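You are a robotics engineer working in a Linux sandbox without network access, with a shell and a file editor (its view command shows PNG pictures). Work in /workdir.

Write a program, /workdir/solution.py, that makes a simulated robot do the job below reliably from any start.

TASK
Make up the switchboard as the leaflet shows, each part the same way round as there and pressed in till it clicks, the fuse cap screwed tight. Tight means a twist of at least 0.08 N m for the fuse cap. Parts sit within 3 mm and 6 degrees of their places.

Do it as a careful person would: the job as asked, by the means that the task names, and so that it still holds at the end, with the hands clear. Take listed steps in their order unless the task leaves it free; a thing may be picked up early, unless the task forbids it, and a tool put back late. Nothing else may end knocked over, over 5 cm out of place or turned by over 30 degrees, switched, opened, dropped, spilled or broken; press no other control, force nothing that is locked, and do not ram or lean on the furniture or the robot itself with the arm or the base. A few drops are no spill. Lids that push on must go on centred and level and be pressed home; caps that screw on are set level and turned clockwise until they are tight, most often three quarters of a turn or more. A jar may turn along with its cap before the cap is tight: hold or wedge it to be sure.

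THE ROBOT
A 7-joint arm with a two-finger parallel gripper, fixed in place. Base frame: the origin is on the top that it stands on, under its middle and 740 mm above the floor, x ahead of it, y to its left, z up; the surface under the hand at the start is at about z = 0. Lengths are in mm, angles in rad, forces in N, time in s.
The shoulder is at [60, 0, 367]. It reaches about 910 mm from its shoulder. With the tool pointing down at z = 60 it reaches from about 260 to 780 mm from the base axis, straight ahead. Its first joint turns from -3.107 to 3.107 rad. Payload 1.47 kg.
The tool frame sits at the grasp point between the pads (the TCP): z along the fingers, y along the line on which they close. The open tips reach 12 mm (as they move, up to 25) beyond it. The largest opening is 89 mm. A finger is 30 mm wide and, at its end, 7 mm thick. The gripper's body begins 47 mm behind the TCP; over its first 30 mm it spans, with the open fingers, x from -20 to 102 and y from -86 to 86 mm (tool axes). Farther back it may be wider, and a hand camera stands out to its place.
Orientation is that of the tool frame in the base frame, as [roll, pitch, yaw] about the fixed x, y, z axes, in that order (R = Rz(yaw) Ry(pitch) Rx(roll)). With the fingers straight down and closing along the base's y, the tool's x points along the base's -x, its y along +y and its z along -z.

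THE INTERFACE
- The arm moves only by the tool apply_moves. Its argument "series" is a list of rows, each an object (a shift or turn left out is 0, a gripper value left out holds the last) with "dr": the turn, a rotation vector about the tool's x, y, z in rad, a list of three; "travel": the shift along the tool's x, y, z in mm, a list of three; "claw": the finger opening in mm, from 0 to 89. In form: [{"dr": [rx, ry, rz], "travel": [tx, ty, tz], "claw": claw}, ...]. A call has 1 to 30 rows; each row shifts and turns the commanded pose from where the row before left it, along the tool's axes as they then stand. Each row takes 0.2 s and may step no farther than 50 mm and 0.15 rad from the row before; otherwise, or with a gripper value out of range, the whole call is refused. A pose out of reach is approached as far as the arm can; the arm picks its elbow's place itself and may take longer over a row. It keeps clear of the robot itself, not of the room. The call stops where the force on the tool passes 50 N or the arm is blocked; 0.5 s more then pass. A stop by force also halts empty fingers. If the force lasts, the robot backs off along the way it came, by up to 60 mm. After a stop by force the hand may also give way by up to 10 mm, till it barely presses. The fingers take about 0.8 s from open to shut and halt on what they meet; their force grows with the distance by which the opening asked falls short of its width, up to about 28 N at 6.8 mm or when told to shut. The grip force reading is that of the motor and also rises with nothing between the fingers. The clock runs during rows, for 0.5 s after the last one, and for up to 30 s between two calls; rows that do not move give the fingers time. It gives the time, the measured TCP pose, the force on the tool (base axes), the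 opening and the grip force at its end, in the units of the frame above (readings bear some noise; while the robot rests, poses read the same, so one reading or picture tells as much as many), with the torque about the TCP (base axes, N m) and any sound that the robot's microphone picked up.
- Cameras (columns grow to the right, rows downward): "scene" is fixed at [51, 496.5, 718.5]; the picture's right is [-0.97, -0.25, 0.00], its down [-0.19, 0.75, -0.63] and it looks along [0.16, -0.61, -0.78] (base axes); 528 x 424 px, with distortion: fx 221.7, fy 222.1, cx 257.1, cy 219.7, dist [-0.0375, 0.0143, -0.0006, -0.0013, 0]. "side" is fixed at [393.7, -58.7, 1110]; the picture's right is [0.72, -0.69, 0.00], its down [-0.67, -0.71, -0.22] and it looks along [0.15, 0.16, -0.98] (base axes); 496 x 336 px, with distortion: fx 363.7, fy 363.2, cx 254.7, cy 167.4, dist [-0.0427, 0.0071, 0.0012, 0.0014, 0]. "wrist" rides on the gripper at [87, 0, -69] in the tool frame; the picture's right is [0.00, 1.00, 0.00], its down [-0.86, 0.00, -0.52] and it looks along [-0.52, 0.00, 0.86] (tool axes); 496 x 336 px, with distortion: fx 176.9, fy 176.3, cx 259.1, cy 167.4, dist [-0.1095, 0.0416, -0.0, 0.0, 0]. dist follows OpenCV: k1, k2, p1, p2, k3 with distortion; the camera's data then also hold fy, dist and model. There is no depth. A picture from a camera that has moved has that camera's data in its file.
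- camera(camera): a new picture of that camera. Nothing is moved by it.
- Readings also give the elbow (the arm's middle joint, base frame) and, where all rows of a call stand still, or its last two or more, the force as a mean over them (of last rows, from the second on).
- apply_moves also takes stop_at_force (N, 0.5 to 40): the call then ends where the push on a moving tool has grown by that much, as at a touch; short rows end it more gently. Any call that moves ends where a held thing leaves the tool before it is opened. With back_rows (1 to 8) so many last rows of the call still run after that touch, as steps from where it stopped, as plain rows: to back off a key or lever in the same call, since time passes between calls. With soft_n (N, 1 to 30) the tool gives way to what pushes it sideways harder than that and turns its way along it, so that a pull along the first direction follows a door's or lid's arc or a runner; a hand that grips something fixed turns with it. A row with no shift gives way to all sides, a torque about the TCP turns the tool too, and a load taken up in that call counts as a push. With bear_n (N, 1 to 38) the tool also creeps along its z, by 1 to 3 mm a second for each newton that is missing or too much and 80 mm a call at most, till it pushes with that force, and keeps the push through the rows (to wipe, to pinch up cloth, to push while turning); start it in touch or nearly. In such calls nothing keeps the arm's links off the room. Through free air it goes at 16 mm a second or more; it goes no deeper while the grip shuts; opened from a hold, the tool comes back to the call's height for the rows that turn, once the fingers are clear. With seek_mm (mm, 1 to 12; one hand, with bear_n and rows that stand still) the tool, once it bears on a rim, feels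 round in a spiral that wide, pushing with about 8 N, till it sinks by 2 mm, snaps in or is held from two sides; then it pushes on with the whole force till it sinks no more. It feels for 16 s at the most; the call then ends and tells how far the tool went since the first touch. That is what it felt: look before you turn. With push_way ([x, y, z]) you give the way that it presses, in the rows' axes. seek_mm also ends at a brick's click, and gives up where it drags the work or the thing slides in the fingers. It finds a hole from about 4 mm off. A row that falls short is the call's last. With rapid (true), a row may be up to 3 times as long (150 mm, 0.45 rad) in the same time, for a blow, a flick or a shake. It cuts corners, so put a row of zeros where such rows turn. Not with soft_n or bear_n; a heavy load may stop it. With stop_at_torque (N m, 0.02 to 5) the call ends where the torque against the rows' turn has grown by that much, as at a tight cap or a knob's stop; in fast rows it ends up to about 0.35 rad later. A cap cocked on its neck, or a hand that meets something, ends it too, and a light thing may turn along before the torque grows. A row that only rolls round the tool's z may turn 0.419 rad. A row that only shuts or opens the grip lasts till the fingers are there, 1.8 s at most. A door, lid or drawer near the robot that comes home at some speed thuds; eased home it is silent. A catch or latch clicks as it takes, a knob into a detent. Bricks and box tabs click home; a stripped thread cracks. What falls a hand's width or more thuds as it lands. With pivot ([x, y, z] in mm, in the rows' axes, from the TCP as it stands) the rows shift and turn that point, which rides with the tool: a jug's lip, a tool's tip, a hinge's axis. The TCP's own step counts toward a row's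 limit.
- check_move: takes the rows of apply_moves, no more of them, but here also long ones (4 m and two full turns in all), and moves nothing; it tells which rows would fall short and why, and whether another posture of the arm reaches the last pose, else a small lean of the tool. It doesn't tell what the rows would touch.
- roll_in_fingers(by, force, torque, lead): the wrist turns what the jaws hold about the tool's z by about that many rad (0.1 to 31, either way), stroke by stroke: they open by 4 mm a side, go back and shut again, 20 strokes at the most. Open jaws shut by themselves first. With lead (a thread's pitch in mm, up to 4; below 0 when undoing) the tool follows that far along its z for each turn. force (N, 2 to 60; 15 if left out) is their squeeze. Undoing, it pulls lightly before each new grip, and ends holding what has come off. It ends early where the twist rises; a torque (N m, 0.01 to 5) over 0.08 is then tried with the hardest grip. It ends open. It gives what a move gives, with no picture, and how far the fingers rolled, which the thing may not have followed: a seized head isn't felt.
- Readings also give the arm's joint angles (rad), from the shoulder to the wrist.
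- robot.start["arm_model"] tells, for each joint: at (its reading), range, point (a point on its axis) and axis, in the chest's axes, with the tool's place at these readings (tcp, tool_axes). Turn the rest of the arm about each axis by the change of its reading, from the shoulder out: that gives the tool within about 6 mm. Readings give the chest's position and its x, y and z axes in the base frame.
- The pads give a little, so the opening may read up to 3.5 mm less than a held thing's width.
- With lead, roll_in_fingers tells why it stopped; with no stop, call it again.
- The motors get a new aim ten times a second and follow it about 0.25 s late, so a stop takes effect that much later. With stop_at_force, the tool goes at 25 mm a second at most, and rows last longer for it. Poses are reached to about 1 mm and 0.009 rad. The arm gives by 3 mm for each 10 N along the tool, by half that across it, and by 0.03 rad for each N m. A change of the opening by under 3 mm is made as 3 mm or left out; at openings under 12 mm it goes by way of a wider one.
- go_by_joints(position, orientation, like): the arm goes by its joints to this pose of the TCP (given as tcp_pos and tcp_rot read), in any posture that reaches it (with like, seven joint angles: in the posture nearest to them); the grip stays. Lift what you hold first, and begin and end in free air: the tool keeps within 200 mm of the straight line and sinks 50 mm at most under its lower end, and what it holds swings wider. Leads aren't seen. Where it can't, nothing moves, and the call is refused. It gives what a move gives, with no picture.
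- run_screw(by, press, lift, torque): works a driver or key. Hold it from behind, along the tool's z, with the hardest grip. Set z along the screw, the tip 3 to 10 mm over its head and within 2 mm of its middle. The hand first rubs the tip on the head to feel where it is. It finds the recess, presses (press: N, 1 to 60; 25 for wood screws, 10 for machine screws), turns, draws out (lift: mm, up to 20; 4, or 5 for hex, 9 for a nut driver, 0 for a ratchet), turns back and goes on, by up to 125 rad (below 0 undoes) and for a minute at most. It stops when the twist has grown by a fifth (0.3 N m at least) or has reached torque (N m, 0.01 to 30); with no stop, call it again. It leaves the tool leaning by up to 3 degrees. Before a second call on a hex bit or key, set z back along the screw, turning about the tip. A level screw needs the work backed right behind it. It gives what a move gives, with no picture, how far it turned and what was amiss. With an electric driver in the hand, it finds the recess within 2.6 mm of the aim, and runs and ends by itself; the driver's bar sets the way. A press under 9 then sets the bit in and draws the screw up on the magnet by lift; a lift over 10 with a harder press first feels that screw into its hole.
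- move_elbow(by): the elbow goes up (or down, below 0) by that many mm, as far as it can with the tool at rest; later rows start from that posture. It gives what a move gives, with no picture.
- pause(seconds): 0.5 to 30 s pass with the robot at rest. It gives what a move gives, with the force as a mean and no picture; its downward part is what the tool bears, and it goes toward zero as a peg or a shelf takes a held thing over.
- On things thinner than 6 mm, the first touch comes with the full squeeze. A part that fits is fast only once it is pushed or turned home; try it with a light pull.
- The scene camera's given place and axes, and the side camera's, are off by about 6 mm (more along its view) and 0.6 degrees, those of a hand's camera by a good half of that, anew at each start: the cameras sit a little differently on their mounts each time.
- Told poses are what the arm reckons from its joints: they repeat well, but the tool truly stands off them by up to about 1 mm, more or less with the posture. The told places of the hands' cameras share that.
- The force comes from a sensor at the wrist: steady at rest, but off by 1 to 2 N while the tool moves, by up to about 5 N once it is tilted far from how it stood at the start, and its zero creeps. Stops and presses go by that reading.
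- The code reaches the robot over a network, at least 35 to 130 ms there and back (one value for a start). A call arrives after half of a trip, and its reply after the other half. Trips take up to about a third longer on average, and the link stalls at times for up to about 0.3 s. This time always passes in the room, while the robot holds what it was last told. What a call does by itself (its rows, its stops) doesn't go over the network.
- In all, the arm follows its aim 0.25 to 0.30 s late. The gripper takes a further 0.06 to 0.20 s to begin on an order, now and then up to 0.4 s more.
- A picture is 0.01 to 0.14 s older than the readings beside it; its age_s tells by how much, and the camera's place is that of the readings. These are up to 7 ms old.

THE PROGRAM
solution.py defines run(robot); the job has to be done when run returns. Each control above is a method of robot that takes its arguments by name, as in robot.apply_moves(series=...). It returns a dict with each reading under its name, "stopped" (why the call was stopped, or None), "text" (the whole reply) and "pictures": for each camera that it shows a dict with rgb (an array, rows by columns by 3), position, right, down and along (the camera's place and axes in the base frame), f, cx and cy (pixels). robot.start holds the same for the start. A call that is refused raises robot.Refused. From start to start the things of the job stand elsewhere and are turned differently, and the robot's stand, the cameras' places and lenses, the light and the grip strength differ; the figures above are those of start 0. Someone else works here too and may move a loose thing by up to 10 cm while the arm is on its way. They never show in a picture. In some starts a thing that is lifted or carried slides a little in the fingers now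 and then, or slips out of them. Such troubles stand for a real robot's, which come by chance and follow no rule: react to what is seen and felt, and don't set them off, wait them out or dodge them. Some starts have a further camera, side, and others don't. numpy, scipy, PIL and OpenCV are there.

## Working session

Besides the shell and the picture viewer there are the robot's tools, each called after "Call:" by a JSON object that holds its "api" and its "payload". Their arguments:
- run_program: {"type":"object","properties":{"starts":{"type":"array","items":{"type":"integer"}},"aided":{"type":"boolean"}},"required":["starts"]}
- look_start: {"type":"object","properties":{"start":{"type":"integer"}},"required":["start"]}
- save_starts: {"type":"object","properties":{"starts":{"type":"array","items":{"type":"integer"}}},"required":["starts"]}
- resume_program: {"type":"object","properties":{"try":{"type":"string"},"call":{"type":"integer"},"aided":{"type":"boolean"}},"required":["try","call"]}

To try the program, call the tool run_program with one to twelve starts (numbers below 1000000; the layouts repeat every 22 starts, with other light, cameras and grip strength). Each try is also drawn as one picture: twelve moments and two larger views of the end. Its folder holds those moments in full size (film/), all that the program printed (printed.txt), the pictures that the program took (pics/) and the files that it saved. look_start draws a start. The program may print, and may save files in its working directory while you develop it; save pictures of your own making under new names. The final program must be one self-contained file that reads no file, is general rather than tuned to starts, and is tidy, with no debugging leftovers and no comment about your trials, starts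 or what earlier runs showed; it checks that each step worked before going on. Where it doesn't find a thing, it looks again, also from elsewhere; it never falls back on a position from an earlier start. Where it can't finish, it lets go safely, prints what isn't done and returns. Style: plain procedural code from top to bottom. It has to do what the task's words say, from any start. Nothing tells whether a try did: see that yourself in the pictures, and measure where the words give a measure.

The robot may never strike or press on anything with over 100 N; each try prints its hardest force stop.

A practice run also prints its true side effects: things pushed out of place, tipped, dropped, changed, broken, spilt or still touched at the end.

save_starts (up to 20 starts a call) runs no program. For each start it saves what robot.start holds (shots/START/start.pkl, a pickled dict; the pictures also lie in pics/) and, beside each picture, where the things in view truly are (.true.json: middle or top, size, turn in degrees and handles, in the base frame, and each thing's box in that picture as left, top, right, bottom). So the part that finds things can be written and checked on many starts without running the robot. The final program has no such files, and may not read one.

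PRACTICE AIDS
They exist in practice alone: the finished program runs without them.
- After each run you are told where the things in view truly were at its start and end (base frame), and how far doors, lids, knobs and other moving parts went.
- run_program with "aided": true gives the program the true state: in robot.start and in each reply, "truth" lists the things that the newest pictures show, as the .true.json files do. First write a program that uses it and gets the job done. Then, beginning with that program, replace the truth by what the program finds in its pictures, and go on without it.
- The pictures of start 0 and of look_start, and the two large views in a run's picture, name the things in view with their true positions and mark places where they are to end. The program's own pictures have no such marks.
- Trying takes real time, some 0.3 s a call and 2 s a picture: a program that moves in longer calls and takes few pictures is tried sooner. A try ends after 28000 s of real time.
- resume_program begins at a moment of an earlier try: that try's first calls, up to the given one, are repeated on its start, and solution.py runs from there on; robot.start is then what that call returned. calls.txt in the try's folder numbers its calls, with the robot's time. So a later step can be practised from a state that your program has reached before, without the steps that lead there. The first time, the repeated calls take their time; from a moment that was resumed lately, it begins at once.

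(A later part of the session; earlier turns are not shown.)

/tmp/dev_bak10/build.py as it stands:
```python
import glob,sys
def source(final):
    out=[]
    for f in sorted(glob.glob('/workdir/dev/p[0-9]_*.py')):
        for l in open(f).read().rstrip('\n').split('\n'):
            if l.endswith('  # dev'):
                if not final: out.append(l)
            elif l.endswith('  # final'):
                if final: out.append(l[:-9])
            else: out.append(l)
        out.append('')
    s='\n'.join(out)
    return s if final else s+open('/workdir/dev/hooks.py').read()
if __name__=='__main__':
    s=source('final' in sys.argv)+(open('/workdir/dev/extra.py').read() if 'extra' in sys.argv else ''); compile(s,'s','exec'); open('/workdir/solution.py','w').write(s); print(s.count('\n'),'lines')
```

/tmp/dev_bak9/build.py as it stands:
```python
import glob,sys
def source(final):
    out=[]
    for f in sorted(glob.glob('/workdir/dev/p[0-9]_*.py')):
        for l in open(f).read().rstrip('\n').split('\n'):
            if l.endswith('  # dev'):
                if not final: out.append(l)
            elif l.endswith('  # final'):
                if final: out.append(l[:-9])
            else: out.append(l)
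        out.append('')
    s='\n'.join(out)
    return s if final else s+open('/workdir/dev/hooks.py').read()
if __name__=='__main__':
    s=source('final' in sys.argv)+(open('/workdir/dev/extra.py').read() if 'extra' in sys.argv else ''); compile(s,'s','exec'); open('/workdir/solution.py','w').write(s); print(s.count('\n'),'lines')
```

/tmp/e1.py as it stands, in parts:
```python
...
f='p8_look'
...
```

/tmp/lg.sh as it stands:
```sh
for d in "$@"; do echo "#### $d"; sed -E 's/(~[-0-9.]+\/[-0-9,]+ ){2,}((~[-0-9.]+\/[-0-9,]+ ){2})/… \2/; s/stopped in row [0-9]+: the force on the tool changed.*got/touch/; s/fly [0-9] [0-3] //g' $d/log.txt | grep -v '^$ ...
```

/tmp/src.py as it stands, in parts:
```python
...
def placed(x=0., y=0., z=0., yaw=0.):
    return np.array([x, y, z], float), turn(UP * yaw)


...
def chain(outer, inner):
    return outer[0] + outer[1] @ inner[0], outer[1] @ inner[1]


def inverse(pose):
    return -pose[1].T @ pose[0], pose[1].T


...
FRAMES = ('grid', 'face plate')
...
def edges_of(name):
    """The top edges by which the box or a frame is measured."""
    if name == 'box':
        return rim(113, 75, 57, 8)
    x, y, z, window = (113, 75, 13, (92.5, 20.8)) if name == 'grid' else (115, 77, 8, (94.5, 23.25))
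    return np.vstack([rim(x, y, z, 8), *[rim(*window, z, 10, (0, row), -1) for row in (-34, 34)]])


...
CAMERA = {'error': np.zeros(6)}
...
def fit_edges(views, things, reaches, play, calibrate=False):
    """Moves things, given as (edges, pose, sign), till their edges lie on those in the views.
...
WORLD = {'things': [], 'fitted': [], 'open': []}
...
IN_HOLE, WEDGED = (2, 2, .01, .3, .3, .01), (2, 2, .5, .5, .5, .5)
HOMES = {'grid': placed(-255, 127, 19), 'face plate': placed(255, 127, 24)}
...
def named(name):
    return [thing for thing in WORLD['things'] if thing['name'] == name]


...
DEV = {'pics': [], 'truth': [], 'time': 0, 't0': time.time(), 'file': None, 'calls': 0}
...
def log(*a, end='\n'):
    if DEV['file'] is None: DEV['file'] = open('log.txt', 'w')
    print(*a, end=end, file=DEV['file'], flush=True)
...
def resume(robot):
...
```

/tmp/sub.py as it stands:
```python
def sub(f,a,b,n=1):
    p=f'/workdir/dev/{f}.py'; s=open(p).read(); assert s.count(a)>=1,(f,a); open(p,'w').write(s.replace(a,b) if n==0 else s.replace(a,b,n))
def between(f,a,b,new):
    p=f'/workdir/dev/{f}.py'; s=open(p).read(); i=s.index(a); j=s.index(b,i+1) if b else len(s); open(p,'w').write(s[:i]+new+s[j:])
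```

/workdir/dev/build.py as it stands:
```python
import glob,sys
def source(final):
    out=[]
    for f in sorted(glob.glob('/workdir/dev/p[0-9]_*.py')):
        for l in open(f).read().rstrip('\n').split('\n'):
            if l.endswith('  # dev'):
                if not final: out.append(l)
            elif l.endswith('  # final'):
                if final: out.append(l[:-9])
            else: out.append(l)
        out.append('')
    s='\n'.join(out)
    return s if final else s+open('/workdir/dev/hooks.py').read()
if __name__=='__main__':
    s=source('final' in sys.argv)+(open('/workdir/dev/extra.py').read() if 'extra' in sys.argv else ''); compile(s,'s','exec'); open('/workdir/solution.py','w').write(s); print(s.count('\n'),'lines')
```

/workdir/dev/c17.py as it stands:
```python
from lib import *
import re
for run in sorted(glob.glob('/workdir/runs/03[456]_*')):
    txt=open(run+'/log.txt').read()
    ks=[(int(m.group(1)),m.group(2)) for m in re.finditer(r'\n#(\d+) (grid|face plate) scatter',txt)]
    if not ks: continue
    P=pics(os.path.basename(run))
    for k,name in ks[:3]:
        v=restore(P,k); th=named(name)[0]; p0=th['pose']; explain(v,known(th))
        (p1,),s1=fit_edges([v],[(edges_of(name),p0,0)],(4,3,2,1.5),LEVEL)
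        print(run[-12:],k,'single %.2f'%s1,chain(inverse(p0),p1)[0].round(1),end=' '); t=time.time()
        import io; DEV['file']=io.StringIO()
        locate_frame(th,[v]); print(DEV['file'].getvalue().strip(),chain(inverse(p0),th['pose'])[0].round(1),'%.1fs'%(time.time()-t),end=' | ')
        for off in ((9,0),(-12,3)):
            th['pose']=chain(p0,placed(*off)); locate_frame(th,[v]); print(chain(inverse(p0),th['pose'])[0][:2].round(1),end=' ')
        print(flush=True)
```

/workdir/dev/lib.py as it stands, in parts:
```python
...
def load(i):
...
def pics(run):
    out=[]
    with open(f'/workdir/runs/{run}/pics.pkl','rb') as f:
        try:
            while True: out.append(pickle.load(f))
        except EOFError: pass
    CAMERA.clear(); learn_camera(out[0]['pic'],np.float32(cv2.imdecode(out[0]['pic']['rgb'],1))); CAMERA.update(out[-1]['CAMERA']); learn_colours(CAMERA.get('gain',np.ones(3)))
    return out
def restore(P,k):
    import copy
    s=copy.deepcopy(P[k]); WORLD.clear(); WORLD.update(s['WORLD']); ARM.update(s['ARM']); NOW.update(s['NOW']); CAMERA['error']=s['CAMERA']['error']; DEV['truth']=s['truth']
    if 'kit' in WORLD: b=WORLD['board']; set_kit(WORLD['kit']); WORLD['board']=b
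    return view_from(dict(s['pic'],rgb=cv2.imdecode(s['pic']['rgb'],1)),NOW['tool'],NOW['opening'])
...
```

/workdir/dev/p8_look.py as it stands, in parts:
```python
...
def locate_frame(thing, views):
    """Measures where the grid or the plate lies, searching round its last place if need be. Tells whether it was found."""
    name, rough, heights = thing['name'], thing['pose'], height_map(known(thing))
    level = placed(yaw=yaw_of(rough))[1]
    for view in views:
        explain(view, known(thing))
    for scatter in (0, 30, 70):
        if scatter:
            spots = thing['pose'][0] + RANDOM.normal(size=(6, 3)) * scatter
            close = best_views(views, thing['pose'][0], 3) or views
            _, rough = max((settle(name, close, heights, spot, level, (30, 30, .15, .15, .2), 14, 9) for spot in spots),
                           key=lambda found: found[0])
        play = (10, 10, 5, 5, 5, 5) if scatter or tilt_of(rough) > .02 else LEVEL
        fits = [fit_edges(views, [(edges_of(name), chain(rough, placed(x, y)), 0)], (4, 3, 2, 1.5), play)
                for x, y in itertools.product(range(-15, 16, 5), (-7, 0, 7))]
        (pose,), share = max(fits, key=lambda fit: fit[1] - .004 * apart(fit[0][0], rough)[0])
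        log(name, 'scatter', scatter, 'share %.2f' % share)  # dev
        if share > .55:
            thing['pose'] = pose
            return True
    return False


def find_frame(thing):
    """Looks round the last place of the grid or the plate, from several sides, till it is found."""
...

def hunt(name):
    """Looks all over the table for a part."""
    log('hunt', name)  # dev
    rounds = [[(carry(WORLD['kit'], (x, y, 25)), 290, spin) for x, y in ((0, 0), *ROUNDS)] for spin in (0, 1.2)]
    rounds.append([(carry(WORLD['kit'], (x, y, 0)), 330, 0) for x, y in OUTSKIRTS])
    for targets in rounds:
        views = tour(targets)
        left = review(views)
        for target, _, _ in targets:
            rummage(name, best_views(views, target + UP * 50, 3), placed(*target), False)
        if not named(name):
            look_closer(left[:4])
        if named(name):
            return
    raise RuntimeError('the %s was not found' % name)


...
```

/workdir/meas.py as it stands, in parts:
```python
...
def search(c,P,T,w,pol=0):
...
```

```bash
cd /workdir/dev; export OMP_NUM_THREADS=1 OPENBLAS_NUM_THREADS=1; grep -n "scatter" ../runs/036_start123/log.txt | cut -c1-100; sed -i "s/r'\\\\n#(\\\\d+) (grid|face plate) scatter'/r'\\\\n[^#\\\\n]*#(\\\\d+) (grid|face plate) scatter'/" c17.py; grep finditer c17.py; python3 c17.py
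```

```text
3:fly 0 3 #4 fly 0 3 #5 fly 0 3 #6 fly 0 3 #7 fly 0 3 #8 fly 0 3 #9 fly 0 3 #10 fly 0 3 #11 grid sca
4:face plate scatter 0 share 0.96
29:fly 1 2 #19 grid scatter 0 share 0.76
175:fly 0 3 #66 face plate scatter 0 share 0.77
    ks=[(int(m.group(1)),m.group(2)) for m in re.finditer(r'\n[^#\n]*#(\d+) (grid|face plate) scatter',txt)]
/034_start88 22 single 0.82 [-0.  -0.8  0. ] grid scatter 0 share 0.82 [-0.  -0.8  0. ] 0.3s | [-0.  -0.8] [-20.6  -0.8] 
/034_start88 60 single 0.93 [-0.3  0.2 -0. ] face plate scatter 0 share 0.93 [-0.3  0.2 -0. ] 0.3s | [-0.3  0.2] [-15.2   0.1] 
/034_start89 18 single 0.80 [ 0.2 -0.4 -0. ] grid scatter 0 share 0.80 [ 0.2 -0.4 -0. ] 0.3s | [ 0.2 -0.3] [ 0.2 -0.3] 
/034_start89 61 single 1.00 [ 0.2  0.1 -0. ] face plate scatter 0 share 1.00 [ 0.2  0.1 -0. ] 0.3s | [0.3 0.1] [0.2 0.1] 
035_start122 18 single 0.79 [ 0.5 -0.7 -0. ] grid scatter 0 share 0.79 [ 0.5 -0.7 -0. ] 0.3s | [ 0.5 -0.7] [ 0.5 -0.8] 
035_start122 56 single 0.91 [ 0.2  0.3 -0. ] face plate scatter 0 share 0.91 [ 0.2  0.3 -0. ] 0.2s | [0.2 0.3] [0.2 0.3] 
035_start128 23 single 0.84 [-0.2 -0.4 -0. ] grid scatter 0 share 0.84 [-0.2 -0.4 -0. ] 0.2s | [-0.2 -0.4] [-0.2 -0.4] 
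035_start128 76 single 0.99 [-0.1 -0.2  0. ] face plate scatter 0 share 1.00 [-0.1 -0.2  0. ] 0.2s | [-0.1 -0.2] [-0.2 -0.2] 
/035_start90 25 single 0.72 [-0.2 -0.4  0. ] grid scatter 0 share 0.74 [-3.4 -0.4  0. ] 0.2s | [ 0.9 -0.4] [-19.8  -0.4] 
/035_start90 63 single 0.90 [ 0.3 -0.1  0. ] face plate scatter 0 share 0.96 [ 3.  -0.1  0. ] 0.2s | [ 0.3 -0.1] [-20.1  -0.1] 
/035_start91 18 single 0.81 [-0.1 -0.6  0. ] grid scatter 0 share 0.81 [-0.1 -0.6  0. ] 0.2s | [ 0.3 -0.6] [-4.  -0.8] 
/035_start91 74 single 0.96 [-0.1 -0.7 -0. ] face plate scatter 0 share 0.96 [-0.1 -0.7 -0. ] 0.2s | [-0.1 -0.7] [-11.7  -0.7] 
/035_start92 20 single 0.84 [-0.1 -0.8  0. ] grid scatter 0 share 0.84 [-0.1 -0.8  0. ] 0.3s | [-0.1 -0.8] [-0.1 -0.8] 
/035_start92 62 single 0.90 [ 0.4  0.  -0. ] face plate scatter 0 share 0.91 [ 0.4  0.  -0. ] 0.2s | [0.4 0. ] [-19.9   0. ] 
/035_start93 18 single 0.92 [ 0.6 -1.   0. ] grid scatter 0 share 0.92 [ 0.6 -1.   0. ] 0.3s | [ 0.6 -1. ] [ 0.6 -1. ] 
/035_start93 64 single 0.92 [ 0.4  0.1 -0. ] face plate scatter 0 share 0.92 [ 0.4  0.1 -0. ] 0.2s | [0.4 0.1] [0.4 0.1] 
/035_start94 18 single 0.74 [ 0.2 -1.1  0. ] grid scatter 0 share 0.76 [-3.2 -1.1 -0. ] 0.3s | [ 1.3 -1.1] [-3.2 -1.1] 
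/035_start94 60 single 0.79 [-0.1  0.2  0. ] face plate scatter 0 share 0.82 [3.6 0.2 0. ] 0.2s | [3.3 0.2] [-9.   0.2] 
/035_start95 18 single 0.92 [ 0.3 -0.4  0. ] grid scatter 0 share 0.92 [ 0.3 -0.4  0. ] 0.3s | [ 0.3 -0.4] [ 0.3 -0.4] 
/035_start95 58 single 0.93 [ 0.3 -0.  -0. ] face plate scatter 0 share 0.93 [ 0.3 -0.  -0. ] 0.3s | [ 0.3 -0. ] [ 0.3 -0. ] 
/035_start96 27 single 0.87 [ 0.4 -0.8  0. ] grid scatter 0 share 0.87 [ 0.4 -0.8  0. ] 0.3s | [ 0.5 -0.8] [ 0.4 -0.8] 
/035_start96 75 single 0.95 [-0.  -0.2 -0. ] face plate scatter 0 share 0.95 [-0.  -0.2 -0. ] 0.3s | [-0.  -0.2] [-0.  -0.2] 
/035_start97 23 single 0.76 [-0.4 -0.3  0. ] grid scatter 0 share 0.82 [-4.2 -0.3 -0. ] 0.3s | [-4.2 -0.3] [-4.2 -0.3] 
/035_start97 27 single 0.61 [-0.2 -0.2  0. ] grid scatter 0 share 0.63 [-3.8 -0.3  0. ] 0.3s | [ 1.  -0.3] [-3.8 -0.4] 
/035_start97 85 single 0.78 [-0.2 -0.3  0. ] face plate scatter 0 share 0.80 [-0.2 -0.3  0. ] 0.2s | [-0.2 -0.3] [-0.2 -0.3] 
/035_start98 18 single 0.86 [ 0.3 -1.1  0. ] grid scatter 0 share 0.86 [ 0.3 -1.1  0. ] 0.3s | [ 0.3 -1.1] [ 0.3 -1.1] 
/035_start98 77 single 0.88 [-0.1 -0.1  0. ] face plate scatter 0 share 0.88 [-0.1 -0.1  0. ] 0.2s | [-0.1 -0.1] [-0.1 -0. ] 
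/035_start99 18 single 0.84 [ 1.  -0.8  0. ] grid scatter 0 share 0.84 [ 1.  -0.8  0. ] 0.3s | [ 1.  -0.8] [ 0.9 -0.8] 
/035_start99 81 single 0.93 [-0.1 -0.3  0. ] face plate scatter 0 share 0.93 [-0.1 -0.3  0. ] 0.2s | [-0.1 -0.3] [-0.1 -0.3] 
036_start123 19 single 0.76 [ 0.2 -1.1  0. ] grid scatter 0 share 0.80 [ 1.2 -1.1  0. ] 0.3s | [ 1.1 -1.1] [-3.2 -1.2] 
036_start123 66 single 0.77 [ 0.1 -0.   0. ] face plate scatter 0 share 0.77 [ 0.1 -0.   0. ] 0.3s | [ 0.1 -0. ] [ 0.1 -0. ] 
036_start124 23 single 0.89 [ 0.1 -0.5 -0. ] grid scatter 0 share 0.89 [ 0.1 -0.5 -0. ] 0.3s | [ 0.1 -0.5] [ 0.1 -0.5] 
036_start124 61 single 1.00 [ 0.2 -0.  -0. ] face plate scatter 0 share 1.00 [ 0.2 -0.  -0. ] 0.3s | [ 0.2 -0. ] [ 0.1 -0. ] 
036_start125 18 single 0.85 [ 0.  -0.6  0. ] grid scatter 0 share 0.85 [ 0.  -0.6  0. ] 0.3s | [ 0.1 -0.6] [ 0.1 -0.6] 
036_start125 61 single 0.82 [ 0.1 -0.2  0. ] face plate scatter 0 share 0.82 [ 0.1 -0.2  0. ] 0.2s | [ 0.1 -0.2] [ 0.1 -0.2] 
036_start126 28 single 0.78 [-0.3 -0.8  0. ] grid scatter 0 share 0.78 [-0.3 -0.8  0. ] 0.3s | [ 0.  -0.8] [-0.2 -0.8] 
036_start126 66 single 0.93 [ 0.6 -0.2 -0. ] face plate scatter 0 share 0.93 [ 0.5 -0.2 -0. ] 0.3s | [ 4.6 -0.2] [ 0.6 -0.2] 
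036_start127 18 single 0.83 [ 0.2 -0.8  0. ] grid scatter 0 share 0.83 [ 0.2 -0.8  0. ] 0.3s | [ 0.3 -0.8] [ 0.2 -0.8] 
036_start127 61 single 0.96 [ 0.9 -0.1 -0. ] face plate scatter 0 share 0.96 [ 0.9 -0.1 -0. ] 0.2s | [ 0.9 -0.1] [ 0.8 -0.1] 
036_start129 18 single 0.83 [ 0.1 -1.2  0. ] grid scatter 0 share 0.83 [ 0.1 -1.2  0. ] 0.3s | [ 0.2 -1.2] [ 0.1 -1.2] 
036_start129 66 single 0.94 [ 0.3 -0.1 -0. ] face plate scatter 0 share 0.94 [ 0.3 -0.1 -0. ] 0.2s | [ 0.3 -0.1] [ 0.3 -0.1] 
036_start130 28 single 0.86 [-0.2 -1.2  0. ] grid scatter 0 share 0.86 [-0.2 -1.2  0. ] 0.3s | [-0.2 -1.2] [-0.2 -1.2] 
036_start131 18 single 0.80 [-0.1 -0.5 -0. ] grid scatter 0 share 0.80 [-0.1 -0.5 -0. ] 0.3s | [-0.1 -0.5] [-0.1 -0.5] 
036_start131 60 single 0.95 [-0.7 -0.4  0. ] face plate scatter 0 share 0.95 [-0.7 -0.4  0. ] 0.2s | [-0.7 -0.4] [-0.7 -0.4] 
036_start132 18 single 0.84 [ 0.3 -0.6 -0. ] grid scatter 0 share 0.84 [ 0.3 -0.6 -0. ] 0.3s | [ 0.3 -0.6] [ 0.3 -0.6] 
036_start132 56 single 1.00 [ 0.6  0.2 -0. ] face plate scatter 0 share 1.00 [ 0.6  0.2 -0. ] 0.3s | [0.6 0.2] [0.6 0.2] 
036_start133 18 single 0.80 [-0.1 -0.5  0. ] grid scatter 0 share 0.81 [-2.7 -0.6  0. ] 0.3s | [-2.8 -0.6] [ 0.3 -0.6] 
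036_start133 65 single 0.96 [-0.1 -0.4  0. ] face plate scatter 0 share 0.96 [-0.1 -0.4  0. ] 0.3s | [-0.1 -0.4] [-0.  -0.5] 
036_start135 27 single 0.90 [ 0.1 -0.4  0. ] grid scatter 0 share 0.90 [ 0.1 -0.4  0. ] 0.3s | [ 0.1 -0.4] [ 0.1 -0.4] 
036_start135 85 single 0.99 [ 0.2 -0.3 -0. ] face plate scatter 0 share 1.00 [ 0.2 -0.3 -0. ] 0.3s | [ 0.3 -0.3] [ 0.3 -0.3] 
036_start144 20 single 0.87 [ 0.2 -0.4  0. ] grid scatter 0 share 0.87 [ 0.2 -0.4  0. ] 0.3s | [ 0.2 -0.4] [ 0.2 -0.4] 
```

```bash
cd /workdir/dev; export OMP_NUM_THREADS=1 OPENBLAS_NUM_THREADS=1; python3 - <<'EOF'
exec(open('/tmp/sub.py').read())
sub('p8_look',"""        fits = [fit_edges(views, [(edges_of(name), chain(rough, placed(x, y)), 0)], (4, 3, 2, 1.5), play)
                for x, y in itertools.product(range(-15, 16, 5), (-7, 0, 7))]
""","""        offsets = itertools.product(range(-15, 16, 5), (-7, 0, 7)) if len(views) > 1 else [(0, 0)]
        fits = [fit_edges(views, [(edges_of(name), chain(rough, placed(x, y)), 0)], (4, 3, 2, 1.5), play) for x, y in offsets]
""")
sub('p9_job',"""        hunt(name)
    plans =""","""        hunt(name)
    if name in FRAMES and named(name)[0].get('tried'):
        find_frame(*named(name))
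    plans =""")
EOF
cat > c18.py <<'EOF'
from lib import *
import re,io
for run in sorted(glob.glob('/workdir/runs/03[56]_*')):
    P=pics(os.path.basename(run))
    txt=open(run+'/log.txt').read(); k=int(re.search(r'#(\d+) grid scatter',txt).group(1))
    views=[restore(P,j) for j in range(1,k+1)]
    restore(P,k+1 if len(P[k+1]['WORLD'].get('things',[]))>3 else k+3); good=CAMERA['error']; CAMERA['error']=P[k]['CAMERA']['error']
    print(run[-12:],end=' ')
    for name in FRAMES:
        th=named(name)[0]; p0=th['pose']; t=time.time(); f=io.StringIO(); DEV['file']=f
        for off in ((0,0),(9,0),(-12,3)):
            th['pose']=chain(chain(WORLD['kit'],HOMES[name]),placed(*off)); locate_frame(th,views); print(chain(inverse(p0),th['pose'])[0][:2].round(1),end=' ')
        print('%.1fs'%((time.time()-t)/3),f.getvalue().split()[-1],end=' | ')
    print(flush=True)
EOF
python3 c18.py; grep -n "t=184\|t=133" ../runs/036_start144/log.txt; head -3 ../runs/036_start144/calls.txt; awk '{print}' ../runs/036_start144/calls.txt | grep -n -E " 18[2-5]\.[0-9]" | cut -c1-150
```

```text
035_start122 [ 0.2 -0.2] [ 0.2 -0.2] [ 0.2 -0.2] 1.6s 0.79 | [-0.1  0.3] [-0.1  0.3] [-0.1  0.3] 1.7s 0.78 | 
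035_start128 [ 0.5 -0.7] [ 0.5 -0.7] [ 0.5 -0.7] 1.5s 0.68 | [-0.5 -0.3] [-0.5 -0.3] [-0.5 -0.2] 1.4s 0.81 | 
/035_start90 [ 0.5 -0.2] [ 0.4 -0.2] [ 0.4 -0.2] 1.5s 0.89 | [ 0.1 -0.1] [ 0.1 -0.1] [ 0.1 -0.1] 1.6s 0.90 | 
/035_start91 [0.1 0.1] [0.1 0.1] [0.1 0.1] 1.7s 0.88 | [-0.1  0.2] [-0.1  0.2] [-0.1  0.2] 1.6s 0.96 | 
/035_start92 [ 0.1 -0.1] [ 0.1 -0.1] [ 0.1 -0.1] 1.7s 0.96 | [-0.   0.2] [-0.   0.1] [-0.   0.2] 1.6s 0.95 | 
/035_start93 [0.1 0.1] [0.1 0.1] [0.1 0.1] 1.8s 0.91 | [-0.1 -0.1] [-0.1 -0.1] [-0.1 -0.1] 1.7s 0.98 | 
/035_start94 [0.3 0.3] [0.4 0.3] [0.3 0.3] 1.8s 0.91 | [ 0.2 -0.1] [ 0.2 -0.1] [ 0.2 -0.1] 1.6s 0.99 | 
/035_start95 [0.3 0.1] [0.3 0.1] [0.3 0.1] 1.7s 0.88 | [ 0.3 -0.3] [ 0.3 -0.3] [ 0.3 -0.3] 1.7s 0.98 | 
/035_start96 [-0.2 -0.5] [-0.2 -0.5] [-0.2 -0.5] 1.7s 0.91 | [-0.4  0.3] [-0.4  0.3] [-0.4  0.3] 1.6s 0.82 | 
/035_start97 [ 0.  -0.2] [ 0.  -0.2] [ 0.  -0.2] 1.5s 0.94 | [0.  0.1] [0.  0.1] [0.  0.1] 1.7s 0.95 | 
/035_start98 [0.5 0.2] [0.5 0.2] [0.5 0.2] 1.7s 0.83 | [ 0.2 -0.4] [ 0.2 -0.4] [ 0.2 -0.5] 1.7s 0.95 | 
/035_start99 [0.4 0.9] [0.4 0.9] [0.4 0.9] 1.8s 0.78 | [ 0.2 -0.3] [ 0.2 -0.4] [ 0.2 -0.3] 1.7s 0.79 | 
036_start123 [-0.   0.1] [0.  0.1] [0.  0.1] 1.8s 0.95 | [ 0.1 -0.2] [ 0.1 -0.2] [ 0.1 -0.2] 1.4s 0.96 | 
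036_start124 [ 0.4 -0.4] [ 0.4 -0.4] [ 0.4 -0.4] 1.7s 0.81 | [-0.2 -0.1] [-0.2 -0.1] [-0.2 -0.1] 1.7s 0.89 | 
036_start125 [ 0.3 -0. ] [ 0.3 -0. ] [ 0.3 -0. ] 1.7s 0.92 | [ 0.1 -0.5] [ 0.1 -0.5] [ 0.1 -0.5] 1.7s 0.96 | 
036_start126 [ 0.5 -0.1] [ 0.5 -0.1] [ 0.5 -0.1] 1.8s 0.93 | [ 0.3 -0.3] [ 0.3 -0.3] [ 0.3 -0.3] 1.6s 0.98 | 
036_start127 [0.4 0.1] [0.4 0.1] [0.4 0.1] 1.7s 0.91 | [ 0.3 -0.2] [ 0.5 -0.2] [ 0.3 -0.2] 1.7s 0.89 | 
036_start129 [ 0.2 -0. ] [ 0.2 -0. ] [ 0.2 -0. ] 1.8s 0.95 | [ 0.2 -0. ] [ 0.2 -0. ] [ 0.2 -0. ] 1.7s 1.00 | 
036_start130 [-0.3 -0.4] [-0.2 -0.4] [-0.3 -0.4] 1.5s 0.78 | [-0.4  0.2] [-0.4  0.2] [-0.4  0.2] 1.6s 0.87 | 
036_start131 [ 0.  -1.3] [-0.  -1.3] [-0.  -1.4] 1.7s 0.57 | [-0.9 -0.4] [-0.9 -0.8] [-0.9 -0.5] 1.6s 0.55 | 
036_start132 [ 1.1 -0.3] [ 1.1 -0.3] [ 1.1 -0.3] 1.8s 0.70 | [-0.2 -0.5] [-0.2 -0.5] [-0.2 -0.5] 1.7s 0.79 | 
036_start133 [-0.  -0.1] [-0.  -0.1] [-0.  -0.1] 1.8s 0.95 | [-0.2  0. ] [-0.2  0. ] [-0.2  0. ] 1.5s 0.99 | 
036_start135 [0.4 0.2] [0.4 0.2] [0.4 0.2] 1.6s 0.87 | [ 0.  -0.5] [ 0.  -0.5] [ 0.  -0.5] 1.7s 0.95 | 
036_start144 [ 0.2 -0.1] [ 0.2 -0.1] [ 0.2 -0.1] 1.6s 0.88 | [-0.1 -0.1] [-0.1 -0.1] [-0.1 -0.1] 1.7s 0.84 | 
23:== 2 grid t=133.4 real 307
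31:== 3 lamp t=184.2 real 369
1 3.2 s go_by_joints
2 4.0 s apply_moves
3 4.1 s camera
126:126 182.2 s apply_moves
127:127 183.0 s apply_moves
128:128 184.2 s apply_moves
```

```bash
cd /workdir/dev; export OMP_NUM_THREADS=1; cat > mk_resume.py <<'EOF'
from lib import *
run=sys.argv[1]
s=pickle.load(open(f'/workdir/runs/{run}/step3.pkl','rb')); W=s['WORLD']
name,place=W['fitted'].pop(); W['open'].insert(0,'grid'); seat=chain(W['board'],place)
W['things'].append({'name':'grid','pose':seat,'options':{'grid':(9,seat)},'play':IN_HOLE})
s['missed']=seat; s['stop']=4
pickle.dump(s,open('/tmp/res.pkl','wb')); open('/workdir/dev/resume.txt','w').write('/tmp/res.pkl')
EOF
python3 mk_resume.py 036_start144; cd ..; python3 dev/build.py; grep -n "== 3 lamp" runs/036_start130/log.txt
```

```text
1922 lines
48:== 3 lamp t=274.7 real 530
```

Call:
{"api": "resume_program", "payload": {"try": "036_start144", "call": 128, "aided": true}}

```text
start 144: the program ran to its end; ended at 290 s after 87 calls; force stops 0; side effects: none; picture: runs/037_start144/film.png
truly, at the start (base frame, mm): cartridge fuse middle [360.0, -414.0, 28.0], turned 180.0 degrees; neutral bar middle [403.0, -418.0, 21.0], turned 107.0 degrees; earth bar middle [150.0, -260.0, 21.0], turned 67.0 degrees; grey grid middle [615.0, -391.0, 26.0], turned 180.0 degrees; indicator lamp middle [631.0, -269.0, 29.0], turned 180.0 degrees; fuse holder middle [195.0, -269.0, 30.0], turned 180.0 degrees; light switch middle [525.0, -269.0, 30.0], turned 180.0 degrees; light switch middle [684.0, -269.0, 30.0], turned 180.0 degrees; light switch middle [283.0, -434.0, 30.0], turned 107.0 degrees; bell push middle [-18.0, -250.0, 30.0], turned 159.0 degrees; fan regulator middle [607.0, -191.0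, 32.0], turned 180.0 degrees; socket module middle [396.0, -120.0, 16.0], turned -120.0 degrees; socket module middle [60.0, -196.0, 28.0], turned -67.0 degrees; charger module middle [296.0, -105.0, 16.0], turned -162.0 degrees; power switch middle [578.0, -269.0, 30.0], turned 180.0 degrees; power switch middle [71.0, -258.0, 30.0], turned -109.0 degrees
truly, at the end (base frame, mm): cartridge fuse middle [360.0, -414.0, 28.0], turned 180.0 degrees; neutral bar middle [410.0, -264.0, 25.0], turned 0.0 degrees; earth bar middle [310.0, -264.0, 25.0], turned 180.0 degrees; grey grid middle [360.0, -264.0, 59.0], turned -180.0 degrees; indicator lamp middle [443.0, -299.0, 60.0], turned 180.0 degrees; fuse holder middle [195.0, -269.0, 30.0], turned 180.0 degrees; light switch middle [525.0, -269.0, 30.0], turned 180.0 degrees; light switch middle [684.0, -269.0, 30.0], turned 180.0 degrees; light switch middle [283.0, -434.0, 30.0], turned 107.0 degrees; bell push middle [-18.0, -250.0, 30.0], turned 158.0 degrees; fan regulator middle [607.0, -191.0, 32.0], turned 180.0 degrees; socket module middle [396.0, -120.0, 16.0], turned -120.0 degrees; socket module middle [60.0, -196.0, 28.0], turned -67.0 degrees; charger module middle [296.0, -105.0, 16.0], turned -162.0 degrees; power switch middle [578.0, -269.0, 30.0], turned 180.0 degrees; power switch middle [71.0, -258.0, 30.0], turned -109.0 degrees
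fitted 4
```

```bash
cd /workdir; W=260 bash /tmp/lg.sh runs/037_start144; grep -E " 274\.[0-9] s" runs/036_start130/calls.txt; cd dev; python3 mk_resume.py 036_start130
```

```text
#### runs/037_start144
#0 missed grid
#1 #2 #3 grid scatter 0 share 0.92
== 2 grid t=194.3 real 333
#4 #5 board 0.23 [-0.4  0.6] -0.01      true grey grid e[-9.9 -0.4] yaw -0 tilt 0 foot 52
take grid fit cost -0.6 lean 0 open 60
#6 grid scatter 0 share 0.76
grasp True [ 0.2 -0.2 -0.2] 49.6 of 50.0
#7 grip 0.68 0.60  [-0.6  0.1  0.1] [-0.  0.  0.] floor -1.5 probe 1.4 True thumb 1.5 … ~4.0/-5,3,20 ~2.8/-5,4,21 click
thumb lift -0.2
#8      true grey grid e[ 0.1 -0.4] yaw -0 tilt 0 foot 52
== 3 lamp t=243.6 real 426
take lamp fit cost -0.1 lean 0 open 62
#9 inspect lamp {'lamp': 1.7, 'bell push': 1.35, 'power switch': 1.27}
    moved 0.5 0.3° t0 true indicator lamp e[ 0.4 -0. ] yaw -180 tilt 0 foot 12
grasp True [-0.1  0.5  0.2] 44.8 of 45.0
#10 grip 0.40 0.36  [-6.4 -0.5  0.8] [  0. -10.   0.] board 0.91 [0.2 0.6] -0.05 floor 6.0 probe 17.4 False … ~2.2/-1,-0,4 ~1.4/-2,0,7 no click
thumb 7.1 … ~5.0/-2,2,10 ~3.0/-3,2,9 click
thumb lift -0.0
#11      true indicator lamp e[ 1.1 -0.8] yaw -0 tilt 1 foot 43
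END t=290 real 521
175 274.7 s apply_moves
```

Call:
{"api": "resume_program", "payload": {"try": "036_start130", "call": 175, "aided": true}}

```text
start 130: the program ran to its end; ended at 430 s after 122 calls; force stops 0; side effects: none; picture: runs/038_start130/film.png
truly, at the start (base frame, mm): neutral bar middle [451.0, 78.0, 21.0], turned 133.0 degrees; earth bar middle [516.0, 103.0, 21.0], turned 9.0 degrees; grey grid middle [337.0, 216.0, 26.0], turned -45.0 degrees; indicator lamp middle [239.0, 141.0, 29.0], turned -45.0 degrees; fuse holder middle [547.0, -167.0, 30.0], turned -45.0 degrees; light switch middle [307.0, 47.0, 30.0], turned -157.0 degrees; light switch middle [195.0, 211.0, 30.0], turned 32.0 degrees; light switch middle [585.0, -204.0, 30.0], turned -45.0 degrees; bell push middle [672.0, -322.0, 30.0], turned 134.0 degrees; fan regulator middle [201.0, 69.0, 32.0], turned -45.0 degrees; socket module middle [255.0, 15.0, 28.0], turned -45.0 degrees; socket module middle [543.0, -367.0, 21.0], turned 151.0 degrees; charger module middle [356.0, -215.0, 16.0], turned 33.0 degrees; power switch middle [276.0, 104.0, 30.0], turned -45.0 degrees; power switch middle [660.0, -279.0, 30.0], turned -45.0 degrees; gold face plate middle [697.0, -144.0, 28.0], turned -45.0 degrees
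truly, at the end (base frame, mm): cartridge fuse middle [533.0, 52.0, 28.0], turned -45.0 degrees; neutral bar middle [392.0, -18.0, 25.0], turned 135.0 degrees; earth bar middle [462.0, -89.0, 25.0], turned -45.0 degrees; grey grid middle [427.0, -54.0, 59.0], turned -45.0 degrees; indicator lamp middle [393.0, 29.0, 61.0], turned -45.0 degrees; fuse holder middle [547.0, -167.0, 30.0], turned -45.0 degrees; light switch middle [307.0, 47.0, 30.0], turned -157.0 degrees; light switch middle [195.0, 211.0, 30.0], turned 32.0 degrees; light switch middle [585.0, -204.0, 30.0], turned -45.0 degrees; bell push middle [673.0, -322.0, 30.0], turned 134.0 degrees; fan regulator middle [201.0, 69.0, 32.0], turned -45.0 degrees; socket module middle [255.0, 15.0, 28.0], turned -45.0 degrees; socket module middle [543.0, -367.0, 21.0], turned 150.0 degrees; charger module middle [356.0, -215.0, 16.0], turned 33.0 degrees; power switch middle [277.0, 104.0, 30.0], turned -45.0 degrees; power switch middle [660.0, -279.0, 30.0], turned -45.0 degrees
fitted 4
```

```bash
cd /workdir; W=260 bash /tmp/lg.sh runs/038_start130
```

```text
#### runs/038_start130
#0 missed grid
#1 #2 #3 grid scatter 0 share 0.90
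== 2 grid t=288.2 real 493
#4 #5 board 0.41 [-2.6 -0.1] 0.39      true grey grid e[-4.3 -8.4] yaw -1 tilt 0 foot 52
take grid fit cost -0.6 lean 0 open 60
#6 grid scatter 0 share 0.84
grasp True [ 1.  -0.1  0.6] 50.0 of 50.0
#7 grip 0.73 0.72  [-0.   0.2 -0.1] [-0.  0. -0.] floor -1.5 probe 5.5 True thumb 3.1 … ~5.6/-7,0,25 ~5.6/-7,0,29 no click
thumb lift 2.6
thumb 3.0 … ~5.3/-5,2,24 ~2.7/-4,0,22 click
thumb lift -0.3
#8      true grey grid e[-4.3  0.1] yaw 0 tilt 0 foot 52
== 3 lamp t=351.5 real 611
#9 #10 inspect lamp {'lamp': 1.78, 'bell push': 1.24}
    moved 0.9 0.1° t0 true indicator lamp e[-0.7 -0.3] yaw 0 tilt 0 foot 12
take lamp stage 0 cost 0.3 lean 9 open 40
#11 inspect lamp {'lamp': 1.72}
    moved 0.1 0.0° t0 true indicator lamp e[-0.7 -0.4] yaw 0 tilt 0 foot 12
grasp True [ 0.   0.2 -0.3] 22.7 of 23.0
#12 grip 0.44 0.50  [ 4.7 -0.5 -0.5] [-0.  7. -0.] set down [0.5 0.1 0.5] touch
#13 inspect lamp {'lamp': 1.73}
    moved 1.4 0.4° t0 true indicator lamp e[-1.4 -1. ] yaw -0 tilt 0 foot 12
take lamp fit cost 0.1 lean 0 open 51
#14 inspect lamp {'lamp': 1.67}
    moved 1.3 0.2° t0 true indicator lamp e[-1.5  0.3] yaw -0 tilt 0 foot 12
grasp True [-0.4  1.2 -0.5] 44.6 of 45.0
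#15 grip 0.53 0.54  [-0.6 -0.4 -0.1] [0. 1. 1.] board 0.73 [-1.4 -0.3] 0.16 floor 6.5 probe 17.0 False … ~1.0/-0,-0,5 ~0.6/-1,-0,7 no click
thumb 7.2 … ~7.9/-4,-1,16 ~3.6/-1,-0,10 click
thumb lift 0.6
#16      true indicator lamp e[-2.7 -1.1] yaw 0 tilt 2 foot 43
END t=430 real 748
```

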